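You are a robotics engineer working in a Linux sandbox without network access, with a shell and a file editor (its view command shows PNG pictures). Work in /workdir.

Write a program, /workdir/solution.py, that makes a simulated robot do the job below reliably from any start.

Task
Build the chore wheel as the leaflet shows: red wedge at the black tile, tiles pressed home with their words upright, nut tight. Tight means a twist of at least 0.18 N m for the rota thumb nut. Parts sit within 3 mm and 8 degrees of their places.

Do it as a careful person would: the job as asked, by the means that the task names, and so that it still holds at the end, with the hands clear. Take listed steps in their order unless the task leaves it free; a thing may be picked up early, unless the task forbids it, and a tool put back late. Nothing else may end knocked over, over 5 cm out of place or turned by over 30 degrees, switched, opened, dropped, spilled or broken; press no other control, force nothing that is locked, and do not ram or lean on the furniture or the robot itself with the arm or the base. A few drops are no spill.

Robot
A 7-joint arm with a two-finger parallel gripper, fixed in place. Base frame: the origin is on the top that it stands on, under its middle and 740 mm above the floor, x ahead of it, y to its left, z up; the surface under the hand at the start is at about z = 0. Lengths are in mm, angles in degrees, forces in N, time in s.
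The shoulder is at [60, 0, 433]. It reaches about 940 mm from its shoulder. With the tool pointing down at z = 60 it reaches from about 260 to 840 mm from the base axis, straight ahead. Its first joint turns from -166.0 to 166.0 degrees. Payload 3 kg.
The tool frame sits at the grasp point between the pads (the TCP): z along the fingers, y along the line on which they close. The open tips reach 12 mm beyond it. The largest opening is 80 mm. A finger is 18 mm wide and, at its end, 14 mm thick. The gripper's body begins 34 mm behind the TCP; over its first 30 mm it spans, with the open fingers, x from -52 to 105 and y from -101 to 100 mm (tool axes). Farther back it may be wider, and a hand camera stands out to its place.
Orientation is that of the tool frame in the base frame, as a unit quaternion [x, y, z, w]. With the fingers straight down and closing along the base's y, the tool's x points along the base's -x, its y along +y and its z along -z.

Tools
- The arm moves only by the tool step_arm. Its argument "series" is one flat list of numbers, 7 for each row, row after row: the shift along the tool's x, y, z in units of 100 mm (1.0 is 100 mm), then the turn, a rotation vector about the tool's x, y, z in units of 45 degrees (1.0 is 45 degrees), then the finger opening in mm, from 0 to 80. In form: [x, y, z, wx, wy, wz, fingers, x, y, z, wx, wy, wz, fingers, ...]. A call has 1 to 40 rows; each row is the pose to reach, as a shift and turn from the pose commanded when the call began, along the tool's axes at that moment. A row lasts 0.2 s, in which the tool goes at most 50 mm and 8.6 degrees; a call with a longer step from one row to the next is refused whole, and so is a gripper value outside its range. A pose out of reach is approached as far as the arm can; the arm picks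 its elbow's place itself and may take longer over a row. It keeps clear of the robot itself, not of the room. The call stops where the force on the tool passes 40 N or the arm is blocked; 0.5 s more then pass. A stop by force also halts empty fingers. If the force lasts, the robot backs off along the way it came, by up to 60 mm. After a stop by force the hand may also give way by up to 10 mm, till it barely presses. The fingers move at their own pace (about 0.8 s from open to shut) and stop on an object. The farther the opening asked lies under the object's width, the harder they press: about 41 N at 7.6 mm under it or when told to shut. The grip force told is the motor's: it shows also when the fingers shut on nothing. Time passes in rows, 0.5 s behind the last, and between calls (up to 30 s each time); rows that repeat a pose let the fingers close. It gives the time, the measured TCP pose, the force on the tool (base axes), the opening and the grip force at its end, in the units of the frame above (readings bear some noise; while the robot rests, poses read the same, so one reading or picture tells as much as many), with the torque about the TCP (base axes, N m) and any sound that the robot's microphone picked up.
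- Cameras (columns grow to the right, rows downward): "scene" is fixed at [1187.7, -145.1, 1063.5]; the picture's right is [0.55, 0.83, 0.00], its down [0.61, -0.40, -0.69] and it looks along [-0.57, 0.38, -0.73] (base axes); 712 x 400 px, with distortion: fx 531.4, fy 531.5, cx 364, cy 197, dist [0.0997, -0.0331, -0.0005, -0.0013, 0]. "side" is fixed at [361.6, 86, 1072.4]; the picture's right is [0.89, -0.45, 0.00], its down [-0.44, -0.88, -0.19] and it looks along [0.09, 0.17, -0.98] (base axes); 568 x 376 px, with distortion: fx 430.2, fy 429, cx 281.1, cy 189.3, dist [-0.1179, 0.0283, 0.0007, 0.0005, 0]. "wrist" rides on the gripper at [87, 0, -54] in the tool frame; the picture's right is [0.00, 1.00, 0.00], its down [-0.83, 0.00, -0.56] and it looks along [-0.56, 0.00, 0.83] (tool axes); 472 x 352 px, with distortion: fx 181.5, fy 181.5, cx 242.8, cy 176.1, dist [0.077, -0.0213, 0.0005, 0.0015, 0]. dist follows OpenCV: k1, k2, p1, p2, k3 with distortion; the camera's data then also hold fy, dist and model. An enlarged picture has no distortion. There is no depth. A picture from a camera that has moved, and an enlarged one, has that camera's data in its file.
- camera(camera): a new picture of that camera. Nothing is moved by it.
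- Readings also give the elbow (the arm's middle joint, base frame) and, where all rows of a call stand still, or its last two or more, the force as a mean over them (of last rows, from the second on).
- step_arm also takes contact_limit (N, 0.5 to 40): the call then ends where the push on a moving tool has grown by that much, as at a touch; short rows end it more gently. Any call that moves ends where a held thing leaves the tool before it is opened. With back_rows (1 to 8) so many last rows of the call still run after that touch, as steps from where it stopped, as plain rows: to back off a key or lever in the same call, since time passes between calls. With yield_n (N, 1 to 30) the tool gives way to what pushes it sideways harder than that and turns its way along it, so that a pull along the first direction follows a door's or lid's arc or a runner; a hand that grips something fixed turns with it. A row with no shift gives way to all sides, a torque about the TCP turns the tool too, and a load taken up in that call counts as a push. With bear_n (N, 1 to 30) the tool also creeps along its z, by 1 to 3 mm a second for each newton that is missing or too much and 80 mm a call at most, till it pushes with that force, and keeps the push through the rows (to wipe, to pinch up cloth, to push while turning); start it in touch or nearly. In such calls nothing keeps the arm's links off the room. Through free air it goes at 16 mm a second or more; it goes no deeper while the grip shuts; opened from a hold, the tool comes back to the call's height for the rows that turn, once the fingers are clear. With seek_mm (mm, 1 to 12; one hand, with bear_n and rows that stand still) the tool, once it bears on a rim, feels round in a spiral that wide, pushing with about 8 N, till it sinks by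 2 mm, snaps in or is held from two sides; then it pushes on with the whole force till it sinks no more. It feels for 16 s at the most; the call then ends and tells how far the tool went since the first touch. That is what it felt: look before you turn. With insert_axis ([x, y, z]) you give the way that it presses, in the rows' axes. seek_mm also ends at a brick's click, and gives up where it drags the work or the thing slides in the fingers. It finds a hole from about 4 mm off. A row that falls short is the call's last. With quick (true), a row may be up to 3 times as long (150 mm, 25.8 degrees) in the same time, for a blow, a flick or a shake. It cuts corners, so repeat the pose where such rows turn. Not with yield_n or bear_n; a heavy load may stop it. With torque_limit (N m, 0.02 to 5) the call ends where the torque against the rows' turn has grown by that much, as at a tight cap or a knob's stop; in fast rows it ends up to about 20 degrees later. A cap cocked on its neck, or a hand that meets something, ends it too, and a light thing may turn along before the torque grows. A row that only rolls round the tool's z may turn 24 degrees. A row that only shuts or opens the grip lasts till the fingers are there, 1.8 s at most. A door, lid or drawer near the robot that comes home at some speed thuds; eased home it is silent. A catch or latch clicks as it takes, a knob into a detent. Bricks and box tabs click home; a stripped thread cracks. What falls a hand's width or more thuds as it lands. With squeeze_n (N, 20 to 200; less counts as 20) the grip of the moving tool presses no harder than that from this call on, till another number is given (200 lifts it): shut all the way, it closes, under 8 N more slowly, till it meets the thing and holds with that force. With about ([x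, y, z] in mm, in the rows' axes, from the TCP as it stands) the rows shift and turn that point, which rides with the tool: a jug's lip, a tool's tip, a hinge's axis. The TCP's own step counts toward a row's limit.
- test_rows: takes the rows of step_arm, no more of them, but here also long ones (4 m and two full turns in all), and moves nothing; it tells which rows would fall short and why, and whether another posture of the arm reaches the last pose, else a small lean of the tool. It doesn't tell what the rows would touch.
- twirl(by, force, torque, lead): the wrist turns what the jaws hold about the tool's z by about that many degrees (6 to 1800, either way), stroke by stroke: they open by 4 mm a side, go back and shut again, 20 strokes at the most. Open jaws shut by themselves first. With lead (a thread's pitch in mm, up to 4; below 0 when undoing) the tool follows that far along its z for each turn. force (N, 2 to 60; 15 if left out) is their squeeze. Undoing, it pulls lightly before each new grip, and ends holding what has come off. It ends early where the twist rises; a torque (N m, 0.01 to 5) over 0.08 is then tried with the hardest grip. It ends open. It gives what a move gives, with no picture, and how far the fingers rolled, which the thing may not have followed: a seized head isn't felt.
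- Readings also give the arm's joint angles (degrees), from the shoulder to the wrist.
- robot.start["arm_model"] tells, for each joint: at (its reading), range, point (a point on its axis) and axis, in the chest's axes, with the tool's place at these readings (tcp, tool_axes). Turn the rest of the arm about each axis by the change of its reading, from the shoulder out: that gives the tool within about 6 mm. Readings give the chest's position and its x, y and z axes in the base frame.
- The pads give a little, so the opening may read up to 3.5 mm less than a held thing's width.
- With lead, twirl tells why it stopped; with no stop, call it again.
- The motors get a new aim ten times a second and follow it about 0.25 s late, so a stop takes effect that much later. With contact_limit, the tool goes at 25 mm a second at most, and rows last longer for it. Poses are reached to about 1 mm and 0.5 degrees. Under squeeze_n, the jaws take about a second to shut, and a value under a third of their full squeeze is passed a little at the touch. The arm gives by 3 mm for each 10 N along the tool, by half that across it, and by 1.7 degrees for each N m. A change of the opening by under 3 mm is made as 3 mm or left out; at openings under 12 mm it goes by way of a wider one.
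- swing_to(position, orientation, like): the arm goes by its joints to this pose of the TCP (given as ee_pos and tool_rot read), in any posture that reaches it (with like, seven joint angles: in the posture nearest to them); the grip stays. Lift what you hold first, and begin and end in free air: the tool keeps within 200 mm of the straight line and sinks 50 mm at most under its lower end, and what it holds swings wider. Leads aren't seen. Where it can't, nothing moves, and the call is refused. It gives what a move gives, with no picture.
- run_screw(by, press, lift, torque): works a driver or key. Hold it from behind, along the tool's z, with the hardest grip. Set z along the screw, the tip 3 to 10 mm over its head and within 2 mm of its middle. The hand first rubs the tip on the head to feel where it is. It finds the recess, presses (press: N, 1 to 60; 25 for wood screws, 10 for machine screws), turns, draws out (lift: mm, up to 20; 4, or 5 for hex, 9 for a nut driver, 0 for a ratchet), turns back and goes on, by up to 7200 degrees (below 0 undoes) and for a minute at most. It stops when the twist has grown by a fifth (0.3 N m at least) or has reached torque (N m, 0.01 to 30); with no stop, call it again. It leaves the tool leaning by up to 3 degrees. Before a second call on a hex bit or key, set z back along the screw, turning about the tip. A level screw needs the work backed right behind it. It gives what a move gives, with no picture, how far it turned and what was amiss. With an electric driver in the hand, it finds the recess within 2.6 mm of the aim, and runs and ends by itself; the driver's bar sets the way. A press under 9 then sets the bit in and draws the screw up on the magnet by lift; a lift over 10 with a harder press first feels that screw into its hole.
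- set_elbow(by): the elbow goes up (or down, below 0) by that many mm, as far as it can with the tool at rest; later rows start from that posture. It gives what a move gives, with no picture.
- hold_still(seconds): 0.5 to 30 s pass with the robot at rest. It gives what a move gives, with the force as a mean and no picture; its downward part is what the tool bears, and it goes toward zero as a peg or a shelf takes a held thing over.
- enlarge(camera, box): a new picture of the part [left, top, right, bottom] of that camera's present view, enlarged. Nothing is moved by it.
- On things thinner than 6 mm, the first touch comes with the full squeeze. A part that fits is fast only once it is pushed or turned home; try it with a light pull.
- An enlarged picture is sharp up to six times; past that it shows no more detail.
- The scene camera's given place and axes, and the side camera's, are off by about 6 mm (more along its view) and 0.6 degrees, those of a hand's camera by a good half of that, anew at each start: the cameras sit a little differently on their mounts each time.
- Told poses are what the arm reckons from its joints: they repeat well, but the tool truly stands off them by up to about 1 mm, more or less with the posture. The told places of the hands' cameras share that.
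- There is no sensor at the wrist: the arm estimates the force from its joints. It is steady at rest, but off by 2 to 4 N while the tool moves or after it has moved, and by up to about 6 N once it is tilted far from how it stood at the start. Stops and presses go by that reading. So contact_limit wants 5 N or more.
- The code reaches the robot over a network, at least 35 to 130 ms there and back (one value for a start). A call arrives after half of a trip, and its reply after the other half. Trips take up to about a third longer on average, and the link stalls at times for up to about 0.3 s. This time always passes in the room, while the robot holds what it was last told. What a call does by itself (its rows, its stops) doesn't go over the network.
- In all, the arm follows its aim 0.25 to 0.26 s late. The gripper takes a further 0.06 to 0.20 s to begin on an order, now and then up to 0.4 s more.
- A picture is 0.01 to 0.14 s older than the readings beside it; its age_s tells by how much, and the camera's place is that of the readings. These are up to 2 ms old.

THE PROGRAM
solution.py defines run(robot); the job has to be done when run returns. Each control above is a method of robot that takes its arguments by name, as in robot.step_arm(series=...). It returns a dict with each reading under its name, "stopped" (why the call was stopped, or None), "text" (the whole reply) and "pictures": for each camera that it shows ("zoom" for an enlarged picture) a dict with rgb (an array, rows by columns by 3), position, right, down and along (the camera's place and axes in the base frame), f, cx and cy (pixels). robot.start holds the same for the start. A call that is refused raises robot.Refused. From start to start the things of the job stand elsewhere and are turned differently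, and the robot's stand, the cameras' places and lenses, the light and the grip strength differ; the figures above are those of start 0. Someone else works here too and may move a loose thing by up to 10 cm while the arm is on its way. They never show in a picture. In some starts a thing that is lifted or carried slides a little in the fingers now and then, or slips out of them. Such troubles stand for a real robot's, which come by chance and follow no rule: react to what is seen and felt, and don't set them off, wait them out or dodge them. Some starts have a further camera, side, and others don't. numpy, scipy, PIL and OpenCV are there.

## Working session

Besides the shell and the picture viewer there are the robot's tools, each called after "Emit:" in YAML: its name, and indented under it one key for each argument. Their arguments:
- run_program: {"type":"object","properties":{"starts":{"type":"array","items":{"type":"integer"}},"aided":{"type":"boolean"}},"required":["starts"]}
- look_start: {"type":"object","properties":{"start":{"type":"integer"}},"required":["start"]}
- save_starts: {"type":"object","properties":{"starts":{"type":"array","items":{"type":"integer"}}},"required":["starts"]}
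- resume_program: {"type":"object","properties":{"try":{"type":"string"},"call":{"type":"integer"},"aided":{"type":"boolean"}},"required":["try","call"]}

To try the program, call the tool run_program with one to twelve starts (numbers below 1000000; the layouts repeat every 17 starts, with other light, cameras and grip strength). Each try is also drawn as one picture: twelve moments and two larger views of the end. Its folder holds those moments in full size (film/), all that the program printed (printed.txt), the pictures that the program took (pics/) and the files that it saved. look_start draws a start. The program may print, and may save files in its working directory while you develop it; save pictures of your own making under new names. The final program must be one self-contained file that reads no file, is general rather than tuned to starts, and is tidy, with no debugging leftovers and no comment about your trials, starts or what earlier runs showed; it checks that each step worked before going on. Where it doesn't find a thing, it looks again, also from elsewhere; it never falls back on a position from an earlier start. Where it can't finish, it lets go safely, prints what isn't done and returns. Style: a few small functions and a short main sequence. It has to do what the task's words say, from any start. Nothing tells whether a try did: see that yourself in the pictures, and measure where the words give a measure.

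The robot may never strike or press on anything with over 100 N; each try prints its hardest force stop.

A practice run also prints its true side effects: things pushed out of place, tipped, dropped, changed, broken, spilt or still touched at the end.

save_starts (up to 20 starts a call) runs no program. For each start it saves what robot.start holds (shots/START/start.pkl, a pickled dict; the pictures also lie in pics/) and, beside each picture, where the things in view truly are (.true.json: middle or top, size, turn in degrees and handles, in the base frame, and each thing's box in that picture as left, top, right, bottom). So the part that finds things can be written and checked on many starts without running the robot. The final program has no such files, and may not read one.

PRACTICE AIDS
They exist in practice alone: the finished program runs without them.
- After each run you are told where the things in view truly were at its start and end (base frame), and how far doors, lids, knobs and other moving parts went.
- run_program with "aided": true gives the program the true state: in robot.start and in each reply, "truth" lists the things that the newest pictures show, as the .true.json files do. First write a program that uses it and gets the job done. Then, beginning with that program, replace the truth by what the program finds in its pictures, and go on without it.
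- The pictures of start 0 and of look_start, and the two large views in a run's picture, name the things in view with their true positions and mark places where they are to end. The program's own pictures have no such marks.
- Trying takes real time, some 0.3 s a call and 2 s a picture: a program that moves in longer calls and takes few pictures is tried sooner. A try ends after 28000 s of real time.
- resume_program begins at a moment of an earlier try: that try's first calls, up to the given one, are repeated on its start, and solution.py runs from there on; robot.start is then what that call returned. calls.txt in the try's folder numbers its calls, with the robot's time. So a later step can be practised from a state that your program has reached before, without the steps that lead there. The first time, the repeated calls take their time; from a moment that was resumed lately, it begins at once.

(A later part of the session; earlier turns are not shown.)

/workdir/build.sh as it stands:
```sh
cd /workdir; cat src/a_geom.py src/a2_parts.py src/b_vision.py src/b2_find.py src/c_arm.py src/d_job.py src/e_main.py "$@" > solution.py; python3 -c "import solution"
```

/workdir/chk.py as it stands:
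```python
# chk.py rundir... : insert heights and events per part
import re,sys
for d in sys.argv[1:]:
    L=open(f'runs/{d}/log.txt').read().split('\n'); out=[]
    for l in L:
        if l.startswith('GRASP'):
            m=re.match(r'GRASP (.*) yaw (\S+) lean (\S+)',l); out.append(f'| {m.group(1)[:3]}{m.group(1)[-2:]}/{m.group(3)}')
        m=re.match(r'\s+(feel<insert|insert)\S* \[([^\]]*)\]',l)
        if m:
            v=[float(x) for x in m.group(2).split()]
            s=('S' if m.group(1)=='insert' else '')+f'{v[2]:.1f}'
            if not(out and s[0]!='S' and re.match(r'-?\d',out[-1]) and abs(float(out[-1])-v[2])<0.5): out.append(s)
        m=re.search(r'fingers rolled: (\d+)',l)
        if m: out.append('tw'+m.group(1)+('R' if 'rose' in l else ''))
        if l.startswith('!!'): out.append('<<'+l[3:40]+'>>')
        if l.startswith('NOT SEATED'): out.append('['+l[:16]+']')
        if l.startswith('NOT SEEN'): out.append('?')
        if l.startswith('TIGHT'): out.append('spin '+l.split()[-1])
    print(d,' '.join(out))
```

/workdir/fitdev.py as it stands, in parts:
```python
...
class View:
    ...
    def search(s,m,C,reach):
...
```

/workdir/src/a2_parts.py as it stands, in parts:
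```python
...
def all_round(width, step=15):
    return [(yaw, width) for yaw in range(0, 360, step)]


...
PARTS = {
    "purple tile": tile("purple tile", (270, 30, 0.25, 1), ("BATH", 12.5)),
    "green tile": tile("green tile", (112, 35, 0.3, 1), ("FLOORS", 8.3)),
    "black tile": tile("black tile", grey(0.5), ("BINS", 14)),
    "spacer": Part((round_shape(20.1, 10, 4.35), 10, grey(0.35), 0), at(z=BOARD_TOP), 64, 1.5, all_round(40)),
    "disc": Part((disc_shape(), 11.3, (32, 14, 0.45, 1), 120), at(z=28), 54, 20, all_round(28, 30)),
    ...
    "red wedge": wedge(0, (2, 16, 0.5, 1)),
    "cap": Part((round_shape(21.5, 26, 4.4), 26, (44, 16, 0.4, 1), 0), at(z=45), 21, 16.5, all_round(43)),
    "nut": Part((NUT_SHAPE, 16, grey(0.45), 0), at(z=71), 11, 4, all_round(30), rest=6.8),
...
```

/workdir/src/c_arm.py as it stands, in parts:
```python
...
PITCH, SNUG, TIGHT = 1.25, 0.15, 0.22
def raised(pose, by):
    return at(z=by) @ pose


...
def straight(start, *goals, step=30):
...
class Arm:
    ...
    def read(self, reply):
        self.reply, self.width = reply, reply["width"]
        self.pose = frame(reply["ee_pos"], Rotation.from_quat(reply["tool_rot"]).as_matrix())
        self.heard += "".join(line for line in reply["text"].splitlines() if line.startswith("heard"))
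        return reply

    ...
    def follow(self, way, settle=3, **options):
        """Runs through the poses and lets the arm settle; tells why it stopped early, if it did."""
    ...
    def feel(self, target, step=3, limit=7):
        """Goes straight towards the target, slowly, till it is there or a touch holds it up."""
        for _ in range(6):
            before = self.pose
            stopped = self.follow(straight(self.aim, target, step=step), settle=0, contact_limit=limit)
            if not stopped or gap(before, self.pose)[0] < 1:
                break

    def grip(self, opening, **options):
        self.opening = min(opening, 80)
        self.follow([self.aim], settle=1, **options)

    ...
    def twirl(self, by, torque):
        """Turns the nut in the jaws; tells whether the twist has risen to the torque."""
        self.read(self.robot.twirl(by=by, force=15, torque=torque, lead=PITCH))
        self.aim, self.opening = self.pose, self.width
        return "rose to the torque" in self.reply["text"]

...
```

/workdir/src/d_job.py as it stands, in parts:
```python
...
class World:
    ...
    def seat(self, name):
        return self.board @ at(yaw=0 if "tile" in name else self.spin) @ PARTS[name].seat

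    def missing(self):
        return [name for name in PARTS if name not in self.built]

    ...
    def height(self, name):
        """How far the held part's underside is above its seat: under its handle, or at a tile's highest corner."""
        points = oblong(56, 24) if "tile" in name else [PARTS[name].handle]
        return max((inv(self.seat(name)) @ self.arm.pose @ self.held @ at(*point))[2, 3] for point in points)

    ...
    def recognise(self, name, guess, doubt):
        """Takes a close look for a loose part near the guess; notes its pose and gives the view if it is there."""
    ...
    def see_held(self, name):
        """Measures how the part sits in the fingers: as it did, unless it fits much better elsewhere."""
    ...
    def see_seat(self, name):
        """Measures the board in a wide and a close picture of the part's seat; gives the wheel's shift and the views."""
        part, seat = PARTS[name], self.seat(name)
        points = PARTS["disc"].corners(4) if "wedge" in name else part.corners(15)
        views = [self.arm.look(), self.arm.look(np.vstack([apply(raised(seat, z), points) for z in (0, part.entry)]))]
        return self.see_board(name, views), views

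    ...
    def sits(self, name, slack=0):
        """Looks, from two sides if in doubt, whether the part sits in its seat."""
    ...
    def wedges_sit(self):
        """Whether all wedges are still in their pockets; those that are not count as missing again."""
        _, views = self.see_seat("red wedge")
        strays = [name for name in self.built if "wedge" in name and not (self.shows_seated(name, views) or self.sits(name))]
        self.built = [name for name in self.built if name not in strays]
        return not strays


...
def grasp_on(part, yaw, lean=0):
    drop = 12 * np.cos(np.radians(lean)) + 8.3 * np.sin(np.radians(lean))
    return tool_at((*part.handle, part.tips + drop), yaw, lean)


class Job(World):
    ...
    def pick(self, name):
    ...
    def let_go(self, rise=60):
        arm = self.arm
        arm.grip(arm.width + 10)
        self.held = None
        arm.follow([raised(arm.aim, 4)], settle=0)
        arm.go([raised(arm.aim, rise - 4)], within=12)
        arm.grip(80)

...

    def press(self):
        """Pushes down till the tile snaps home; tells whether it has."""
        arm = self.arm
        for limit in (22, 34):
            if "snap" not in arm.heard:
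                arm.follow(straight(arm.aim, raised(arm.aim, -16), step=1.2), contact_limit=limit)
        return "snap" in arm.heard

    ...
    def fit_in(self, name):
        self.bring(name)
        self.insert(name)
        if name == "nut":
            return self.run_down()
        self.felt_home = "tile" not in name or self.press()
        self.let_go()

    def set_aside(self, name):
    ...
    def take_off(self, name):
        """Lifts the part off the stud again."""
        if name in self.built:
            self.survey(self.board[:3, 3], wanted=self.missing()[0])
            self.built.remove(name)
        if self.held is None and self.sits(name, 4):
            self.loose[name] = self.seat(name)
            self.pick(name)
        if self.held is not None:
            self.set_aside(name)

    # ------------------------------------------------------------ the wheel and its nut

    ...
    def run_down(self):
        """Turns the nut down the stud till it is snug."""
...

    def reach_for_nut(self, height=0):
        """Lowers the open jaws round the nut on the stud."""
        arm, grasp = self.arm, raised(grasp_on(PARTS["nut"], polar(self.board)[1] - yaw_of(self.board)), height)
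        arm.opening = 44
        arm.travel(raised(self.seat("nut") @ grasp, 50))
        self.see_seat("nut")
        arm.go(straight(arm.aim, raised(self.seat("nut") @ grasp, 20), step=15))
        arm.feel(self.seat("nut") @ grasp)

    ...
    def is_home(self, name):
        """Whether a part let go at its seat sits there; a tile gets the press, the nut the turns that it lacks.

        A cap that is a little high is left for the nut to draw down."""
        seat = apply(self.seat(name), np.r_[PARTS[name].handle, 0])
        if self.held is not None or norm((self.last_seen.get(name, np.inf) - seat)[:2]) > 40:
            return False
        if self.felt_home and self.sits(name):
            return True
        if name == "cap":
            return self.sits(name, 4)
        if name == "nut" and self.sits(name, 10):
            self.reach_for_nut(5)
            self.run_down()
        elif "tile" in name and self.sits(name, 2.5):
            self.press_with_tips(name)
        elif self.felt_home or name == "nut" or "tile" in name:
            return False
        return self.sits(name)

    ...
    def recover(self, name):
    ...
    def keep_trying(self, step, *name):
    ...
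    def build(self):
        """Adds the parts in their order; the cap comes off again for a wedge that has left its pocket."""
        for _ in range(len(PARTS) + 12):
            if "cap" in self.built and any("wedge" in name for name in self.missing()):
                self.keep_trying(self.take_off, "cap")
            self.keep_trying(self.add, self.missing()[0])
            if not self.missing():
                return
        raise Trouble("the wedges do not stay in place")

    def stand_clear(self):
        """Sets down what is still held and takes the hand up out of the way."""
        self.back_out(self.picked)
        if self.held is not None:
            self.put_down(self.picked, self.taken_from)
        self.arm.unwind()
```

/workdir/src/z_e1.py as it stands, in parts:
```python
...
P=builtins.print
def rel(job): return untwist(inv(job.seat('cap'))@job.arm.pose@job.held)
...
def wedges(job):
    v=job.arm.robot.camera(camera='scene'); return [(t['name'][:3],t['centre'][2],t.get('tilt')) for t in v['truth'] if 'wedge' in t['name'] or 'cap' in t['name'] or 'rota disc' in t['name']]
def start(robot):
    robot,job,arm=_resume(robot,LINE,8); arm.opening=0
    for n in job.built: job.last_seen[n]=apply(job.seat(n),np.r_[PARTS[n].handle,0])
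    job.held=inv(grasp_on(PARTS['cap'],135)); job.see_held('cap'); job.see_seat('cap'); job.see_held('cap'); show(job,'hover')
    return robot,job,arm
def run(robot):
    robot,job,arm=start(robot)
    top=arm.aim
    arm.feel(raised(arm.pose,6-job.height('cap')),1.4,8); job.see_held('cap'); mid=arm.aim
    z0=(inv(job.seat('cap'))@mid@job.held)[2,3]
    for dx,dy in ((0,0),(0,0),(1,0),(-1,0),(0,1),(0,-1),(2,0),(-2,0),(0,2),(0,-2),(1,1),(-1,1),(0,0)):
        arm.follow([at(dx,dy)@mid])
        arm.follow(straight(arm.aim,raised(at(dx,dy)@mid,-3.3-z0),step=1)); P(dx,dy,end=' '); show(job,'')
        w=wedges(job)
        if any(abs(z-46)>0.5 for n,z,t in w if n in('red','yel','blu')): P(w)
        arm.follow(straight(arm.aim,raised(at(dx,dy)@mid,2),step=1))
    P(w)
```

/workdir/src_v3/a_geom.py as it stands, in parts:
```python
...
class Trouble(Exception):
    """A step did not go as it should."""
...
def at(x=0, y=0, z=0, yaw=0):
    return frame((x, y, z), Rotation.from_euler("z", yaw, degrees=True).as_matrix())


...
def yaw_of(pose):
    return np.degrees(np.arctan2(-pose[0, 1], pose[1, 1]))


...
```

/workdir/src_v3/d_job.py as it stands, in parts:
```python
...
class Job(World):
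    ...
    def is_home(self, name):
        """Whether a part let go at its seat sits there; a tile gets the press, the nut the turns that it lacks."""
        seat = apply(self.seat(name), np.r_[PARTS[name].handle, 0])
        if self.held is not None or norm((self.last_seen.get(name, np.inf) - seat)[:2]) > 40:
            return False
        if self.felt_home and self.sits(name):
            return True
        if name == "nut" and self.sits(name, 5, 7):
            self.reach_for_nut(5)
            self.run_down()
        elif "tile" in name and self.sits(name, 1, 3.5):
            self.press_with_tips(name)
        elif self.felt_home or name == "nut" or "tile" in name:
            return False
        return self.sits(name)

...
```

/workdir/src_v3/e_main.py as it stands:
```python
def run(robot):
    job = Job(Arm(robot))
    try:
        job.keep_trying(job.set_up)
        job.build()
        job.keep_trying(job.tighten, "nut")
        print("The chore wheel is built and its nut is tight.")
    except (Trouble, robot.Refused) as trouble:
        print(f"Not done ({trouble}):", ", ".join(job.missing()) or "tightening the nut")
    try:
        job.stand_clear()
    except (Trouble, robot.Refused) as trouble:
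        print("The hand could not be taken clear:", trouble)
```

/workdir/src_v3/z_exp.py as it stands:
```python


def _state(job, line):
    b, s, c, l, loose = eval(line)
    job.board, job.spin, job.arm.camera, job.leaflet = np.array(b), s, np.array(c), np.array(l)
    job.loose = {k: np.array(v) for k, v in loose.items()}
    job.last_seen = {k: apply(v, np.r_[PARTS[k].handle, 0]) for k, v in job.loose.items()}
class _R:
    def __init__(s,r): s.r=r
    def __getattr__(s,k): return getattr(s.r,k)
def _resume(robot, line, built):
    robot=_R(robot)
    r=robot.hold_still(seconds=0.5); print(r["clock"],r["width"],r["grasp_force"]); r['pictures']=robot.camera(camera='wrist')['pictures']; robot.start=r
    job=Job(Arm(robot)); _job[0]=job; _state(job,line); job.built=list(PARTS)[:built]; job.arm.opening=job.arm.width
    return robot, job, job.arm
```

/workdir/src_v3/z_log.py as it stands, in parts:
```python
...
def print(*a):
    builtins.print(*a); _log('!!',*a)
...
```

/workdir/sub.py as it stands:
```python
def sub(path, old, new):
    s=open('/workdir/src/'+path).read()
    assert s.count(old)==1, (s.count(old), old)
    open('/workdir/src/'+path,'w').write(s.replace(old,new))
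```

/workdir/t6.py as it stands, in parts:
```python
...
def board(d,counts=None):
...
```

```bash
cd /workdir && python3 - <<'E'
s=open('src/z_e1.py').read()
s=s[:s.index('def run')]+'''def run(robot):
    robot,job,arm=start(robot)
    top=arm.aim
    arm.feel(raised(arm.pose,6-job.height('cap')),1.4,8); job.see_held('cap'); mid=arm.aim
    z0=(inv(job.seat('cap'))@mid@job.held)[2,3]
    def H(): return f"{rel(job)[2]:.1f}/{arm.reply['force'][2]:.0f}"
    for k,(dx,dy) in enumerate(((0,0),(1,0),(0,1),(0,-1),(-1,0),(1,1),(-1,-1),(1,-1),(-1,1),(0,0))):
        arm.follow([at(dx,dy)@mid]); out=[]
        low=raised(at(dx,dy)@mid,-2.6-z0)
        arm.follow(straight(arm.aim,low,step=1)); out.append(H())
        for r in (0.8,1.6):
            for q in range(4):
                arm.follow([at(r*np.cos(a),r*np.sin(a))@low for a in np.radians(90*q+np.array([45,90]))],settle=2); out.append(H())
        arm.follow([low]); out.append(H())
        w=wedges(job); P(dx,dy,*out,[z for n,z,t in w])
        arm.follow(straight(arm.aim,raised(at(dx,dy)@mid,2),step=1))
    P(w)
'''
open('src/z_e1.py','w').write(s)
E
sh build.sh src/z_log.py src/z_exp.py src/z_e1.py; grep -n "def disc_shape" -A22 src/*.py | cut -d- -f2- | cut -c1-170; grep -n "def board_shape" -A16 src/*.py | cut -d- -f2- | cut -c1-170
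```

```text
src/a_geom.py:175:def disc_shape():
176-    shape = Shape().rim(circle(70, corners=72), 11.3, 1, 6, crease=True)
177-    shape.rim(circle(70, corners=72), 0, -1, 6).solid(circle(70), 0, 5.8)
178-    shape.rim(circle(66.2, corners=72), 11.3, 1, 6, hole=True, crease=True)
179-    for yaw in (0, 120, 240):
180-        shape.prism(oblong(3, 52, 0, -40) @ at(yaw=yaw)[:2, :2].T, 5.8, 11.2, 3)
181-    shape.prism(circle(14.05, corners=24), 5.8, 38.2)
182-    return shape.rim(circle(4.25, corners=16), 38.2, 1, hole=True, crease=True)
183-
184-
185-def wedge_shape():
186-    angles = np.radians(np.linspace(31.3, 148.7, 13))
187-    outline = np.vstack([65.55 * np.c_[np.cos(angles), np.sin(angles)], [-22.8, 14.85], [22.8, 14.85]])
188-    return Shape().prism(outline, 0, 10).prism(circle(6.6, 0, KNOB_RADIUS, 20), 10, 26)
189-
190-
191-def round_shape(radius, height, hole=0):
192-    shape = Shape().prism(circle(radius), 0, height)
193-    return shape.rim(circle(hole, corners=24), height, 1, hole=True, crease=True) if hole else shape
194-
195-
196-def hand_boxes(opening):
197-    """Fingers, palm, back plate, camera and wrist: width, depth, x, y, low, high in tool axes."""
src/a_geom.py:164:def board_shape():
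165-    shape = Shape().prism(oblong(263.4, 243.4, 0, 20, 14), 0, BOARD_TOP, 7, crease=False)
166-    for x, y in SOCKETS.values():
167-        for outline, hole in ((oblong(62.1, 30, x, y), False), (oblong(57.3, 25.5, x, y), True)):
168-            shape.rim(outline, SOCKET_TOP, 1, 3, hole).rim(outline, BOARD_TOP, -1, 3, hole)
169-        for side in (-1, 1):
170-            shape.solid(oblong(62.1, 2.25, x, y + side * 13.875), BOARD_TOP, SOCKET_TOP)
171-            shape.solid(oblong(2.4, 30, x + side * 29.85, y), BOARD_TOP, SOCKET_TOP)
172-    return shape.prism(circle(3.75, corners=24), BOARD_TOP, STUD_TOP - 0.5, 1.5, crease=False)
173-
174-
175-def disc_shape():
176-    shape = Shape().rim(circle(70, corners=72), 11.3, 1, 6, crease=True)
177-    shape.rim(circle(70, corners=72), 0, -1, 6).solid(circle(70), 0, 5.8)
178-    shape.rim(circle(66.2, corners=72), 11.3, 1, 6, hole=True, crease=True)
179-    for yaw in (0, 120, 240):
180-        shape.prism(oblong(3, 52, 0, -40) @ at(yaw=yaw)[:2, :2].T, 5.8, 11.2, 3)
```

Emit:
resume_program:
  try: "041_start70"
  call: 285
  aided: true

```text
start 70: the program ran to its end; ended at 640 s after 138 calls; force stops 0; side effects: rota hub cap is still touched; picture: runs/044_start70/film.png
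truly, at the start (base frame, mm): rota board middle [383.0, 291.0, 41.0], turned -4.0 degrees; nylon spacer middle [174.0, 244.0, 9.0], turned -177.0 degrees; rota disc middle [100.0, 368.0, 23.0], turned 3.0 degrees; hub cap middle [38.0, 238.0, 17.0], turned -177.0 degrees; red room wedge middle [632.0, 234.0, 17.0], turned 1.0 degrees; yellow room wedge middle [629.0, 395.0, 17.0], turned 1.0 degrees; blue room wedge middle [631.0, 314.0, 17.0], turned 1.0 degrees; rota thumb nut middle [106.0, 241.0, 12.0], turned -177.0 degrees; black bins tile middle [742.0, 230.0, 13.0], turned 91.0 degrees; green floors tile middle [739.0, 402.0, 13.0], turned 91.0 degrees; purple bath tile middle [741.0, 316.0, 13.0], turned 91.0 degrees; grey disc tray middle [102.0, 323.0, 6.0], turned 3.0 degrees; chore wheel leaflet middle [446.0, 587.0, 133.0], turned 2.0 degrees
truly, at the end (base frame, mm): rota board middle [382.0, 289.0, 41.0], turned -4.0 degrees; rota disc middle [381.0, 270.0, 47.0], turned -4.0 degrees; hub cap middle [381.0, 270.0, 65.0], turned 133.0 degrees; red room wedge middle [384.0, 309.0, 46.0], turned -4.0 degrees; yellow room wedge middle [414.0, 248.0, 46.0], turned -124.0 degrees; blue room wedge middle [345.0, 252.0, 46.0], turned 116.0 degrees; rota thumb nut middle [106.0, 241.0, 12.0], turned -177.0 degrees; black bins tile middle [387.0, 366.0, 27.0], turned -4.0 degrees; green floors tile middle [470.0, 193.0, 27.0], turned -4.0 degrees; purple bath tile middle [282.0, 206.0, 27.0], turned -4.0 degrees; grey disc tray middle [102.0, 323.0, 6.0], turned 3.0 degrees; grey piece tray middle [671.0, 315.0, 6.0], turned 1.0 degrees; chore wheel leaflet middle [446.0, 587.0, 133.0], turned 2.0 degrees; blue network plug middle [718.0, 496.0, 7.0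], turned -157.0 degrees; blue network plug middle [758.0, 496.0, 7.0], turned 29.0 degrees
432.4 41.5 31.0
hover [-0.06 -1.   24.9   0.27  0.06] aim [-0.06 -1.   24.9 ] [1.7, 2.9, -0.2] None
0 0 2.0/12 2.0/13 2.0/12 2.0/12 1.9/13 1.8/13 0.1/6 0.4/6 0.0/8 0.0/6 [47.0, 58.0, 46.0, 46.0, 46.0]
1 0 1.7/12 1.7/12 1.7/12 1.7/12 1.7/12 1.7/13 1.7/11 1.7/11 1.7/13 1.7/12 [47.0, 60.0, 46.0, 46.0, 46.0]
0 1 1.6/13 1.6/14 1.6/13 1.6/12 1.6/13 1.6/14 1.6/12 1.6/11 1.5/14 1.5/13 [47.0, 60.0, 46.0, 46.0, 46.0]
0 -1 1.4/11 1.4/12 1.4/11 1.4/10 1.4/11 1.4/12 1.4/10 1.3/10 1.3/12 1.3/11 [47.0, 60.0, 46.0, 46.0, 46.0]
-1 0 1.5/12 1.5/12 1.5/10 1.5/11 1.5/12 1.5/12 1.5/11 1.5/10 1.5/12 1.5/11 [47.0, 60.0, 46.0, 46.0, 46.0]
1 1 1.5/12 1.5/12 1.5/11 1.5/12 1.5/12 1.5/13 1.5/11 1.5/11 1.5/13 1.5/13 [47.0, 60.0, 46.0, 46.0, 46.0]
-1 -1 1.4/10 1.4/10 1.4/9 1.4/10 1.4/10 1.4/11 1.4/8 1.4/9 1.4/11 1.4/10 [47.0, 60.0, 46.0, 46.0, 46.0]
1 -1 1.5/10 1.5/11 1.5/10 1.5/10 1.5/11 1.5/11 1.5/9 1.5/9 1.5/11 1.5/10 [47.0, 60.0, 46.0, 46.0, 46.0]
-1 1 1.5/8 1.5/10 1.5/8 1.5/8 1.5/10 1.5/10 1.5/8 1.5/8 1.5/10 1.5/8 [47.0, 60.0, 46.0, 46.0, 46.0]
0 0 1.3/10 1.3/10 1.3/9 1.3/10 1.3/11 1.3/11 1.3/9 1.3/9 1.3/10 1.3/10 [47.0, 60.0, 46.0, 46.0, 46.0]
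[('rot', 47.0, 0), ('hub', 60.0, 0), ('red', 46.0, 0), ('yel', 46.0, 0), ('blu', 46.0, 0)]
```

```bash
cd /workdir && grep -c . runs/044_start70/log.txt; grep -i heard runs/04[234]_start70/log.txt | head; sed -n 8,24p runs/044_start70/log.txt | cut -c1-150; grep -h -i "heard" runs/04[01]_*/log.txt | sed 's/.*heard/heard/' | cut -c1-60 | sed 's/[0-9.]\+/N/g' | sort | uniq -c | sort -rn | head
```

```text
130
    feel [381.3 270.7  81. ] F [0.7, 2.5, 5.2] w 41.5 j [0, -3, 3, -45] t 436.8 
  [7] see_held [-0.04 -0.01 -0.01  0.09 -0.18  0.01] 0.9
  [8] see_held [-0.05 -0.   -0.    0.11 -0.2   0.15] 0.9
    follow [381.3 270.7  81. ] F [0.6, 2.5, 5.3] w 41.5 j [0, -3, 3, -45] t 438.3 
    follow [381.4 270.6  74.8] F [-0.5, 2.6, 11.8] w 41.5 j [0, -3, 2, -45] t 441.3 
    follow [381.4 270.6  74.8] F [-1.7, 0.6, 12.9] w 41.5 j [0, -3, 2, -45] t 442.7 
    follow [381.4 270.6  74.8] F [1.8, 1.0, 12.0] w 41.5 j [0, -3, 2, -45] t 444.1 
    follow [381.4 270.6  74.8] F [-0.5, 2.7, 12.1] w 41.5 j [0, -3, 2, -45] t 445.5 
    follow [381.5 270.7  74.7] F [-4.1, 2.1, 13.3] w 41.5 j [0, -3, 2, -45] t 446.9 
    follow [381.5 270.9  74.6] F [-1.1, -2.6, 13.3] w 41.5 j [0, -3, 2, -45] t 448.2 
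    follow [381.4 271.8  72.9] F [4.0, 3.4, 5.7] w 41.5 j [0, -3, 2, -44] t 449.6 
    follow [380.8 271.   73.2] F [-0.5, 6.1, 5.8] w 41.5 j [0, -3, 2, -45] t 451.0 
    follow [381.7 271.   72.8] F [-4.7, 2.5, 7.5] w 41.5 j [0, -3, 2, -45] t 452.4 
    follow [381.7 271.   72.8] F [-0.3, 3.8, 5.9] w 41.5 j [0, -3, 2, -45] t 453.8 
    follow [380.6 270.4  80. ] F [1.5, 1.7, -2.8] w 41.2 j [0, -3, 3, -44] t 457.2 
    follow [381.8 271.   79.8] F [-1.2, 1.9, 2.9] w 41.2 j [0, -3, 3, -44] t 458.6 
    follow [382.  271.   74.5] F [-2.6, 2.6, 11.7] w 41.2 j [0, -3, 2, -44] t 461.6 
     29 heard: snap | stopped in row N: touch
      4 heard: snap | stopped in row N: it sank and bears again, or 
```

```bash
cd /workdir && for d in runs/03[5-9]_* runs/04[01]_*; do [ -f $d/log.txt ] && python3 - $d <<'E'
import sys,re
d=sys.argv[1]; L=open(d+'/log.txt').read().split('\n'); on=False; out=[]
for l in L:
    if l.startswith('GRASP'): on=l.startswith('GRASP cap')
    m=re.match(r'\s+(feel<insert|insert)\S* \[([^\]]*)\] F \[([^\]]*)\]',l)
    if on and m:
        v=[float(x) for x in m.group(2).split()]; f=[float(x) for x in m.group(3).split(',')]
        out.append(('S' if m.group(1)=='insert' else '')+f'{v[2]:.1f}/{f[2]:.0f}'+('t' if 'touch' in l else ''))
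if out: print(d[5:],*out[:14])
E
done
```

```text
038_start61 10.5/-1t 2.9/1t 1.3/-0t 1.3/0t S0.2/-1t -0.0/0t
038_start62 0.3/4
038_start64 1.3/2t 1.3/1t S-0.3/2t -0.3/6
038_start65 19.8/-0t 1.3/4 S0.1/1t -0.0/6
038_start69 0.4/1t 0.3/7
039_start26 1.9/4t 1.8/4t S-1.8/-1t -1.8/-1
039_start30 19.4/-0t 1.5/1t 1.3/2t S-1.1/3t -1.1/2
039_start60 0.1/2t 0.1/7
040_start30 4.3/4
040_start40 2.9/1
041_start63 1.4/2t 1.4/7
041_start66 2.1/6 0.3/6
041_start67 0.2/1t 0.1/4
041_start68 10.2/1t 2.5/8 0.9/7
041_start70 1.5/2t 1.5/6
041_start72 9.3/-0t 9.3/2t 1.4/2t 1.4/10
041_start74 19.6/-0t 1.8/6
041_start81 0.1/5
```

```bash
cd /workdir && python3 - <<'E'
s=open('src/z_e1.py').read()
s=s[:s.index('def run')]+'''def run(robot):
    robot,job,arm=start(robot)
    top=arm.aim
    arm.feel(raised(arm.pose,6-job.height('cap')),1.4,8); job.see_held('cap'); mid=arm.aim
    def H(): return f"{rel(job)[2]:.1f}/{arm.reply['force'][2]:.0f}"
    for A in (2,3):
      for k,(dx,dy) in enumerate(((0,0),(1,0),(0,1),(0,-1),(-1,0),(1,1))):
        job.see_seat('cap'); job.see_held('cap')
        mid=job.seat('cap')@at(0,0,7)@at(yaw=yaw_of(inv(job.seat('cap'))@arm.aim@job.held))@inv(job.held)
        arm.follow([at(dx,dy)@mid]); out=[]
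        low=lambda z: raised(at(dx,dy)@mid,z-7)
        arm.follow(straight(arm.aim,low(0),step=1)); out.append(H())
        for q in range(6):
            way=[]
            for j in range(12):
                a=np.radians(67*q); r=A*np.sin(2*np.pi*(j+1)/12)
                way.append(at(r*np.cos(a),r*np.sin(a))@low(-(q+(j+1)/12)*0.45))
            arm.follow(way,settle=1); out.append(H())
        w=wedges(job); P(A,dx,dy,*out,[z for n,z,t in w],job.board[:2,3])
        arm.follow(straight(arm.aim,raised(at(dx,dy)@mid,1),step=1))
    P(w)
'''
open('src/z_e1.py','w').write(s)
E
sh build.sh src/z_log.py src/z_exp.py src/z_e1.py
```

```text
(no output)
```

Emit:
resume_program:
  try: "041_start70"
  call: 285
  aided: true

```text
start 70: the program ran to its end; ended at 763 s after 164 calls; force stops 0; side effects: rota hub cap is still touched; picture: runs/045_start70/film.png
truly, at the start (base frame, mm): rota board middle [383.0, 291.0, 41.0], turned -4.0 degrees; nylon spacer middle [174.0, 244.0, 9.0], turned -177.0 degrees; rota disc middle [100.0, 368.0, 23.0], turned 3.0 degrees; hub cap middle [38.0, 238.0, 17.0], turned -177.0 degrees; red room wedge middle [632.0, 234.0, 17.0], turned 1.0 degrees; yellow room wedge middle [629.0, 395.0, 17.0], turned 1.0 degrees; blue room wedge middle [631.0, 314.0, 17.0], turned 1.0 degrees; rota thumb nut middle [106.0, 241.0, 12.0], turned -177.0 degrees; black bins tile middle [742.0, 230.0, 13.0], turned 91.0 degrees; green floors tile middle [739.0, 402.0, 13.0], turned 91.0 degrees; purple bath tile middle [741.0, 316.0, 13.0], turned 91.0 degrees; grey disc tray middle [102.0, 323.0, 6.0], turned 3.0 degrees; chore wheel leaflet middle [446.0, 587.0, 133.0], turned 2.0 degrees
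truly, at the end (base frame, mm): rota board middle [381.0, 288.0, 41.0], turned -4.0 degrees; rota disc middle [380.0, 268.0, 47.0], turned -3.0 degrees; hub cap middle [380.0, 268.0, 69.0], turned 132.0 degrees; red room wedge middle [383.0, 308.0, 46.0], turned -3.0 degrees; yellow room wedge middle [414.0, 246.0, 46.0], turned -124.0 degrees; blue room wedge middle [344.0, 250.0, 46.0], turned 117.0 degrees; rota thumb nut middle [106.0, 241.0, 12.0], turned -177.0 degrees; black bins tile middle [386.0, 365.0, 27.0], turned -4.0 degrees; green floors tile middle [469.0, 192.0, 27.0], turned -4.0 degrees; purple bath tile middle [282.0, 204.0, 27.0], turned -4.0 degrees; grey disc tray middle [102.0, 323.0, 6.0], turned 3.0 degrees; grey piece tray middle [671.0, 315.0, 6.0], turned 1.0 degrees; chore wheel leaflet middle [446.0, 587.0, 133.0], turned 2.0 degrees; blue network plug middle [718.0, 496.0, 7.0], turned -157.0 degrees; blue network plug middle [758.0, 496.0, 7.0], turned 29.0 degrees
432.4 41.5 31.0
hover [-0.06 -0.99 24.89  0.27  0.06] aim [-0.06 -0.99 24.89] [1.7, 2.9, -0.2] None
2 0 0 1.7/3 0.7/2 0.2/2 0.1/2 0.1/2 0.0/5 -0.2/4 [47.0, 58.0, 46.0, 46.0, 46.0] [380.73 271.37]
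2 1 0 3.1/6 1.9/6 1.7/6 1.7/7 1.7/7 1.7/9 1.7/10 [47.0, 60.0, 46.0, 46.0, 46.0] [381.12 271.22]
2 0 1 2.1/4 1.9/3 1.0/3 0.1/2 0.1/3 0.1/3 0.1/3 [47.0, 58.0, 46.0, 46.0, 46.0] [381.25 271.08]
2 0 -1 3.4/4 2.4/3 1.9/3 0.9/4 0.3/4 0.3/4 0.3/4 [47.0, 58.0, 46.0, 46.0, 46.0] [381.07 271.16]
2 -1 0 2.8/3 2.1/2 1.8/1 1.3/1 0.3/-2 0.1/0 0.0/1 [47.0, 58.0, 46.0, 46.0, 46.0] [381.3  270.85]
2 1 1 4.2/4 3.0/2 2.6/2 1.9/2 1.6/3 1.6/6 1.6/4 [47.0, 60.0, 46.0, 46.0, 46.0] [381.03 270.5 ]
3 0 0 3.5/3 2.2/3 1.8/0 1.4/-1 0.9/-1 0.4/-0 0.0/2 [47.0, 58.0, 46.0, 46.0, 46.0] [380.86 270.62]
3 1 0 4.6/3 2.6/1 2.4/1 1.9/-2 1.6/1 1.6/1 1.3/0 [47.0, 59.0, 46.0, 46.0, 46.0] [380.53 270.4 ]
3 0 1 4.1/3 3.3/2 2.4/-0 1.7/-2 1.8/-2 1.4/-2 1.2/2 [47.0, 59.0, 46.0, 46.0, 46.0] [380.66 269.66]
3 0 -1 5.3/4 3.8/2 2.7/2 2.3/0 1.8/-0 1.6/0 1.0/3 [47.0, 59.0, 46.0, 46.0, 46.0] [380.76 269.79]
3 -1 0 5.1/6 3.8/5 3.3/5 2.8/1 2.0/0 1.8/0 1.6/-0 [47.0, 60.0, 46.0, 46.0, 46.0] [380.32 268.12]
3 1 1 6.1/7 4.8/4 4.2/4 3.2/2 2.3/0 1.9/-1 1.9/-1 [47.0, 60.0, 46.0, 46.0, 46.0] [379.35 267.61]
[('rot', 47.0, 0), ('hub', 60.0, 0), ('red', 46.0, 0), ('yel', 46.0, 0), ('blu', 46.0, 0)]
```

```bash
cd /workdir && python3 - <<'E'
s=open('src/z_e1.py').read()
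s=s[:s.index('def run')]+'''def run(robot):
    robot,job,arm=start(robot)
    arm.feel(raised(arm.pose,6-job.height('cap')),1.4,8); job.see_held('cap')
    def H(): return f"{rel(job)[2]:.1f}/{arm.reply['force'][2]:.0f}"
    for A in (3,4):
      for k,(dx,dy) in enumerate(((1,0),(1,1),(0,0),(0,-1),(-1,-1),(0,1),(1,-1))):
        job.see_seat('cap'); job.see_held('cap')
        mid=job.seat('cap')@at(dx,dy,8)@at(yaw=yaw_of(inv(job.seat('cap'))@arm.aim@job.held))@inv(job.held)
        arm.follow([mid]); out=[]
        arm.feel(raised(arm.aim,-5-job.height('cap')),1.4,9); out.append(H())
        base=arm.aim
        for q in range(6):
            if job.height('cap')<0.9: break
            way=[]
            for j in range(12):
                a=np.radians(67*q); r=A*np.sin(2*np.pi*(j+1)/12)
                way.append(at(r*np.cos(a),r*np.sin(a),-2-(q+(j+1)/12)*0.4)@base)
            arm.follow(way,settle=1); out.append(H())
        w=wedges(job); P(A,dx,dy,*out,[z for n,z,t in w],job.board[:2,3])
        arm.feel(raised(arm.aim,13),1.4,30)
    P(w)
'''
open('src/z_e1.py','w').write(s)
E
sh build.sh src/z_log.py src/z_exp.py src/z_e1.py
```

```text
(no output)
```

Emit:
resume_program:
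  try: "041_start70"
  call: 285
  aided: true

```text
start 70: the program ran to its end; ended at 622 s after 140 calls; force stops 1, the hardest at 40 N; side effects: rota hub cap is still touched; picture: runs/046_start70/film.png
truly, at the start (base frame, mm): rota board middle [383.0, 291.0, 41.0], turned -4.0 degrees; nylon spacer middle [174.0, 244.0, 9.0], turned -177.0 degrees; rota disc middle [100.0, 368.0, 23.0], turned 3.0 degrees; hub cap middle [38.0, 238.0, 17.0], turned -177.0 degrees; red room wedge middle [632.0, 234.0, 17.0], turned 1.0 degrees; yellow room wedge middle [629.0, 395.0, 17.0], turned 1.0 degrees; blue room wedge middle [631.0, 314.0, 17.0], turned 1.0 degrees; rota thumb nut middle [106.0, 241.0, 12.0], turned -177.0 degrees; black bins tile middle [742.0, 230.0, 13.0], turned 91.0 degrees; green floors tile middle [739.0, 402.0, 13.0], turned 91.0 degrees; purple bath tile middle [741.0, 316.0, 13.0], turned 91.0 degrees; grey disc tray middle [102.0, 323.0, 6.0], turned 3.0 degrees; chore wheel leaflet middle [446.0, 587.0, 133.0], turned 2.0 degrees
truly, at the end (base frame, mm): rota board middle [380.0, 275.0, 41.0], turned -4.0 degrees; rota disc middle [379.0, 255.0, 47.0], turned -4.0 degrees; hub cap middle [379.0, 255.0, 70.0], turned 132.0 degrees; red room wedge middle [382.0, 295.0, 46.0], turned -4.0 degrees; yellow room wedge middle [413.0, 233.0, 46.0], turned -125.0 degrees; blue room wedge middle [343.0, 237.0, 46.0], turned 116.0 degrees; rota thumb nut middle [106.0, 241.0, 12.0], turned -177.0 degrees; black bins tile middle [386.0, 352.0, 27.0], turned -4.0 degrees; green floors tile middle [468.0, 179.0, 27.0], turned -4.0 degrees; purple bath tile middle [280.0, 192.0, 27.0], turned -4.0 degrees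; grey disc tray middle [102.0, 323.0, 6.0], turned 3.0 degrees; grey piece tray middle [671.0, 315.0, 6.0], turned 1.0 degrees; chore wheel leaflet middle [446.0, 587.0, 133.0], turned 2.0 degrees; blue network plug middle [718.0, 496.0, 7.0], turned -157.0 degrees
432.4 41.5 31.0
hover [-0.02 -1.03 24.89  0.27  0.08] aim [-0.02 -1.03 24.89] [1.7, 2.9, -0.2] None
3 1 0 1.5/1 0.2/3 [47.0, 59.0, 46.0, 46.0, 46.0] [380.73 271.25]
3 1 1 1.6/1 -0.2/2 [47.0, 58.0, 46.0, 46.0, 46.0] [380.97 271.11]
3 0 0 2.0/-1 1.1/2 0.4/3 [47.0, 58.0, 46.0, 46.0, 46.0] [380.87 270.97]
3 0 -1 1.8/-1 1.8/4 0.3/2 [47.0, 58.0, 46.0, 46.0, 46.0] [380.66 270.86]
3 -1 -1 1.4/1 1.6/7 0.3/4 [47.0, 59.0, 46.0, 46.0, 46.0] [380.01 268.94]
3 0 1 -0.1/0 [47.0, 58.0, 46.0, 46.0, 46.0] [378.57 266.86]
3 1 -1 1.6/-1 1.6/4 1.8/7 0.3/1 [47.0, 58.0, 46.0, 46.0, 46.0] [377.98 266.37]
4 1 0 1.5/1 0.4/4 [47.0, 58.0, 46.0, 46.0, 46.0] [377.93 264.62]
4 1 1 1.7/2 0.4/4 [47.0, 58.0, 46.0, 46.0, 46.0] [379.89 263.43]
4 0 0 1.6/0 0.1/2 [47.0, 58.0, 46.0, 46.0, 46.0] [380.83 262.59]
4 0 -1 1.4/-0 1.4/4 -0.0/2 [47.0, 58.0, 46.0, 46.0, 46.0] [381.03 262.03]
4 -1 -1 1.6/-4 1.4/2 0.0/1 [47.0, 58.0, 46.0, 46.0, 46.0] [381.02 259.87]
4 0 1 0.6/-5 [47.0, 59.0, 46.0, 46.0, 46.0] [379.14 256.47]
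4 1 -1 1.9/-3 1.2/2 0.4/2 [47.0, 59.0, 46.0, 46.0, 46.0] [378.87 256.21]
[('rot', 47.0, 0), ('hub', 59.0, 0), ('red', 46.0, 0), ('yel', 46.0, 0), ('blu', 46.0, 0)]
```

```bash
cd /workdir && grep -n -i -B4 -A3 "passed\|40 N\|stopped in row [0-9]*: [^t]" runs/046_start70/log.txt | grep -v "see_" | cut -c1-260 | head -20
```

```text
137-    follow [379.6 256.6  82.7] F [-0.5, 3.5, 1.6] w 41.2 j [0, -9, 4, -41] t 609.0 
138:    feel [379.2 256.5  74. ] F [1.3, 4.1, -3.1] w 41.2 j [0, -9, 3, -40] t 611.1 stops so far: 1, the hardest at 40 N | stopped in row 8: the force on the tool passed its limit at 40 N (the readings are from after the stop); the commanded pose is now the m
139:    feel [379.1 256.5  74.2] F [1.7, 4.1, -3.2] w 41.2 j [0, -9, 3, -40] t 612.5 stops so far: 1, the hardest at 40 N | stopped in row 4: touch
140:    follow [378.7 256.8  73.5] F [-0.4, 4.9, 1.7] w 41.2 j [0, -9, 3, -40] t 615.7 stops so far: 1, the hardest at 40 N
141:    follow [379.5 256.1  72.7] F [0.6, 1.7, 1.7] w 41.2 j [0, -9, 3, -40] t 618.9 stops so far: 1, the hardest at 40 N
142:    feel [379.3 256.6  84.5] F [1.0, 3.8, -2.4] w 41.2 j [1, -9, 4, -40] t 621.5 stops so far: 1, the hardest at 40 N
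```

```bash
cd /workdir && for f in runs/0[23][0-9]_*/log.txt runs/04[01]_*/log.txt; do python3 - $f <<'E'
import sys,re
f=sys.argv[1]; L=open(f).read().split('\n'); g=None
for i,l in enumerate(L):
    if l.startswith('GRASP'): g=l
    if l.startswith('!!') and ('slipped' in l or 'not in the fingers' in l) and g:
        p=L[i-1]; t=re.search(r' t ([\d.]+)',p); t0=re.search(r' t ([\d.]+)',g)
        m=re.search(r'\[([^\]]*)\]',p)
        print(f[5:17],l[3:22],p.split()[0][:22],[round(float(x)) for x in m.group(1).split()[:3]] if m else '', round(float(t.group(1))-float(t0.group(1))) if t and t0 else '')
E
done 2>&1 | tail -40
```

```text
038_start61/ disc - it slipped o go<travel [-289, 112, 69] 17
038_start65/ purple tile - it sl go<travel [118, 40, 83] 27
038_start65/ cap - it slipped ou go<travel [0, 0, 56] 16
038_start65/ nut - it slipped ou go<travel [100, 55, 27] 15
038_start69/ cap - it slipped ou go<travel [-359, -35, 30] 15
041_start74/ blue wedge - it sli go<travel [-73, -258, 68] 13
041_start74/ red wedge - it slip go<travel [213, -55, 68] 16
```

```bash
cd /workdir && python3 chk.py 038_start65 | sed 's/.*| cap/| cap/' | cut -c1-600; grep -n "cap - it slipped" -A32 runs/038_start65/log.txt | grep -E "SEEN|GRASP|SEATED|OVERLOOK|WEDGES|!!" | cut -c1-160
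```

```text
| capap/0 19.8 1.3 S0.1 -0.0 | nutut/47 | nutut/0 <<nut - it slipped out of the fingers>> | nutut/0 7.1 tw1040 tw900 tw208R tw16R spin 0.2 <<The chore wheel is built and its nut >>
298:!! cap - it slipped out of the fingers
302-OVERLOOK [376.83 336.23   0.  ] True t 505.1
320-NOT SEATED cap spin 0.1 t 523.3
326-WEDGES True ['cap', 'nut']
327-OVERLOOK [377.17 336.48   0.  ] True t 530.0
330-SEEN cap (array([534.74, 299.53,   8.63]), np.float64(0.6), np.float64(19.4), np.float32(1.0))
```

```bash
cd /workdir && rm -rf src_v4 && cp -r src src_v4 && python3 - <<'E'
from sub import sub
sub('a2_parts.py','at(z=45), 21, 16.5, all_round(43)),','at(z=45), 21, 16.5, all_round(43), rest=1.5),')
sub('d_job.py','''    def press(self):''','''    def sway_home(self, name):
        """Pushes the cap the last bit; swaying takes its hole past the stud's shoulder under little force."""
        arm, middle = self.arm, self.arm.pose
        for stroke in range(9):
            if self.height(name) > 0.6:
                sway, sink = 3 * at(yaw=67 * stroke)[:2, 0], middle[2, 3] - arm.pose[2, 3] + 2 + 0.3 * stroke
                arm.follow([at(*sway * np.sin(k * np.pi / 6), -sink) @ middle for k in range(1, 13)], settle=1)

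    def press(self):''')
sub('d_job.py','''            return self.run_down()
        self.felt_home''','''            return self.run_down()
        if name == "cap":
            self.sway_home(name)
        self.felt_home''')
sub('d_job.py','''        if self.held is None and self.sits(name, 4):
            self.loose[name] = self.seat(name)
            self.pick(name)
''','''        if self.held is None and self.sits(name, 4):
            if name == "nut":
                self.run_up()
            else:
                self.loose[name] = self.seat(name)
                self.pick(name)
''')
sub('d_job.py','''    def reach_for_nut(self''','''    def run_up(self):
        """Turns the nut up and off the stud."""
        arm = self.arm
        self.reach_for_nut()
        for _ in range(4):
            arm.twirl(-1080, 1)
            if arm.width < 35:
                self.held, self.picked, arm.opening = inv(grasp_on(PARTS["nut"], 0)), "nut", 0
                return self.see_held("nut")
        raise Trouble("it does not come off")

    def reach_for_nut(self''')
sub('c_arm.py','lead=PITCH))','lead=PITCH if by > 0 else -PITCH))')
sub('d_job.py','''the nut the turns that it lacks.

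        A cap that is a little high is left for the nut to draw down."""''','''the nut the turns that it lacks."""''')
sub('d_job.py','''            return self.sits(name, 4)
''','''            self.recognise(name, raised(self.seat(name), PARTS[name].entry - 2), 2)
            return name not in self.loose and self.sits(name, 1.5)
''')
sub('d_job.py','''        """Adds the parts in their order; the cap comes off again for a wedge that has left its pocket."""
        for _ in range(len(PARTS) + 12):
            if "cap" in self.built and any("wedge" in name for name in self.missing()):
                self.keep_trying(self.take_off, "cap")
            self.keep_trying(self.add, self.missing()[0])
            if not self.missing():
                return
''','''        """Adds the parts in their order; nut and cap come off again for a wedge that has left its pocket."""
        for _ in range(len(PARTS) + 12):
            for cover in ("nut", "cap"):
                if cover in self.built and "wedge" in self.missing()[0]:
                    self.keep_trying(self.take_off, cover)
            self.keep_trying(self.add, self.missing()[0])
            if not self.missing():
                self.keep_trying(self.tighten, "nut")
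                if self.wedges_sit():
                    return
''')
sub('e_main.py','''        job.keep_trying(job.tighten, "nut")
''','')
s=open('src/z_e1.py').read()
s=s[:s.index('def run')]+'''def run(robot):
    robot,job,arm=start(robot)
    arm.grip(60); arm.follow([arm.aim],settle=3); P(wedges(job)); job.picked='cap'; job.last_seen['cap']=job.seat('cap')[:3,3]
    job.held=None; job.let_go(); job.recover('cap')
    job.build(); P(wedges(job))
    job.built.remove('red wedge')
    job.keep_trying(job.take_off,'nut'); P(wedges(job))
    job.keep_trying(job.take_off,'cap'); P(wedges(job))
    job.build(); job.stand_clear(); P(wedges(job))
'''
open('src/z_e1.py','w').write(s)
E
sh build.sh src/z_log.py src/z_exp.py src/z_e1.py
```

```text
(no output)
```

Emit:
resume_program:
  try: "041_start70"
  call: 285
  aided: true

```text
start 70: the program ran to its end; ended at 1359 s after 437 calls; force stops 0; side effects: none; picture: runs/047_start70/film.png
truly, at the start (base frame, mm): rota board middle [383.0, 291.0, 41.0], turned -4.0 degrees; nylon spacer middle [174.0, 244.0, 9.0], turned -177.0 degrees; rota disc middle [100.0, 368.0, 23.0], turned 3.0 degrees; hub cap middle [38.0, 238.0, 17.0], turned -177.0 degrees; red room wedge middle [632.0, 234.0, 17.0], turned 1.0 degrees; yellow room wedge middle [629.0, 395.0, 17.0], turned 1.0 degrees; blue room wedge middle [631.0, 314.0, 17.0], turned 1.0 degrees; rota thumb nut middle [106.0, 241.0, 12.0], turned -177.0 degrees; black bins tile middle [742.0, 230.0, 13.0], turned 91.0 degrees; green floors tile middle [739.0, 402.0, 13.0], turned 91.0 degrees; purple bath tile middle [741.0, 316.0, 13.0], turned 91.0 degrees; grey disc tray middle [102.0, 323.0, 6.0], turned 3.0 degrees; chore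 wheel leaflet middle [446.0, 587.0, 133.0], turned 2.0 degrees
truly, at the end (base frame, mm): rota board middle [381.0, 290.0, 41.0], turned -4.0 degrees; rota disc middle [379.0, 270.0, 47.0], turned -3.0 degrees; hub cap middle [379.0, 270.0, 58.0], turned -179.0 degrees; red room wedge middle [382.0, 310.0, 46.0], turned -3.0 degrees; yellow room wedge middle [413.0, 249.0, 46.0], turned -124.0 degrees; blue room wedge middle [343.0, 252.0, 46.0], turned 117.0 degrees; rota thumb nut middle [379.0, 270.0, 79.0], turned 172.0 degrees; black bins tile middle [385.0, 367.0, 27.0], turned -4.0 degrees; green floors tile middle [469.0, 194.0, 27.0], turned -4.0 degrees; purple bath tile middle [281.0, 206.0, 27.0], turned -4.0 degrees; grey disc tray middle [102.0, 323.0, 6.0], turned 3.0 degrees; chore wheel leaflet middle [446.0, 587.0, 133.0], turned 2.0 degrees; grey piece tray middle [671.0, 315.0, 6.0], turned 1.0 degrees; blue network plug middle [718.0, 496.0, 7.0], turned -157.0 degrees
432.4 41.5 31.0
hover [-0.06 -0.99 24.9   0.26  0.05] aim [-0.06 -0.99 24.9 ] [1.7, 2.9, -0.2] None
[('rot', 47.0, 0), ('hub', 70.0, 4), ('red', 46.0, 0), ('yel', 46.0, 0), ('blu', 46.0, 0)]
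[('rot', 47.0, 0), ('hub', 58.0, 0), ('red', 46.0, 0), ('yel', 46.0, 0), ('blu', 46.0, 0)]
[('rot', 47.0, 0), ('hub', 58.0, 0), ('red', 46.0, 0), ('yel', 46.0, 0), ('blu', 46.0, 0)]
[('rot', 47.0, 0), ('hub', 44.0, 19), ('red', 46.0, 0), ('yel', 46.0, 0), ('blu', 46.0, 0)]
cap - it is not where it was
[('rot', 47.0, 0), ('hub', 58.0, 0), ('red', 46.0, 0), ('yel', 46.0, 0), ('blu', 46.0, 0)]
```

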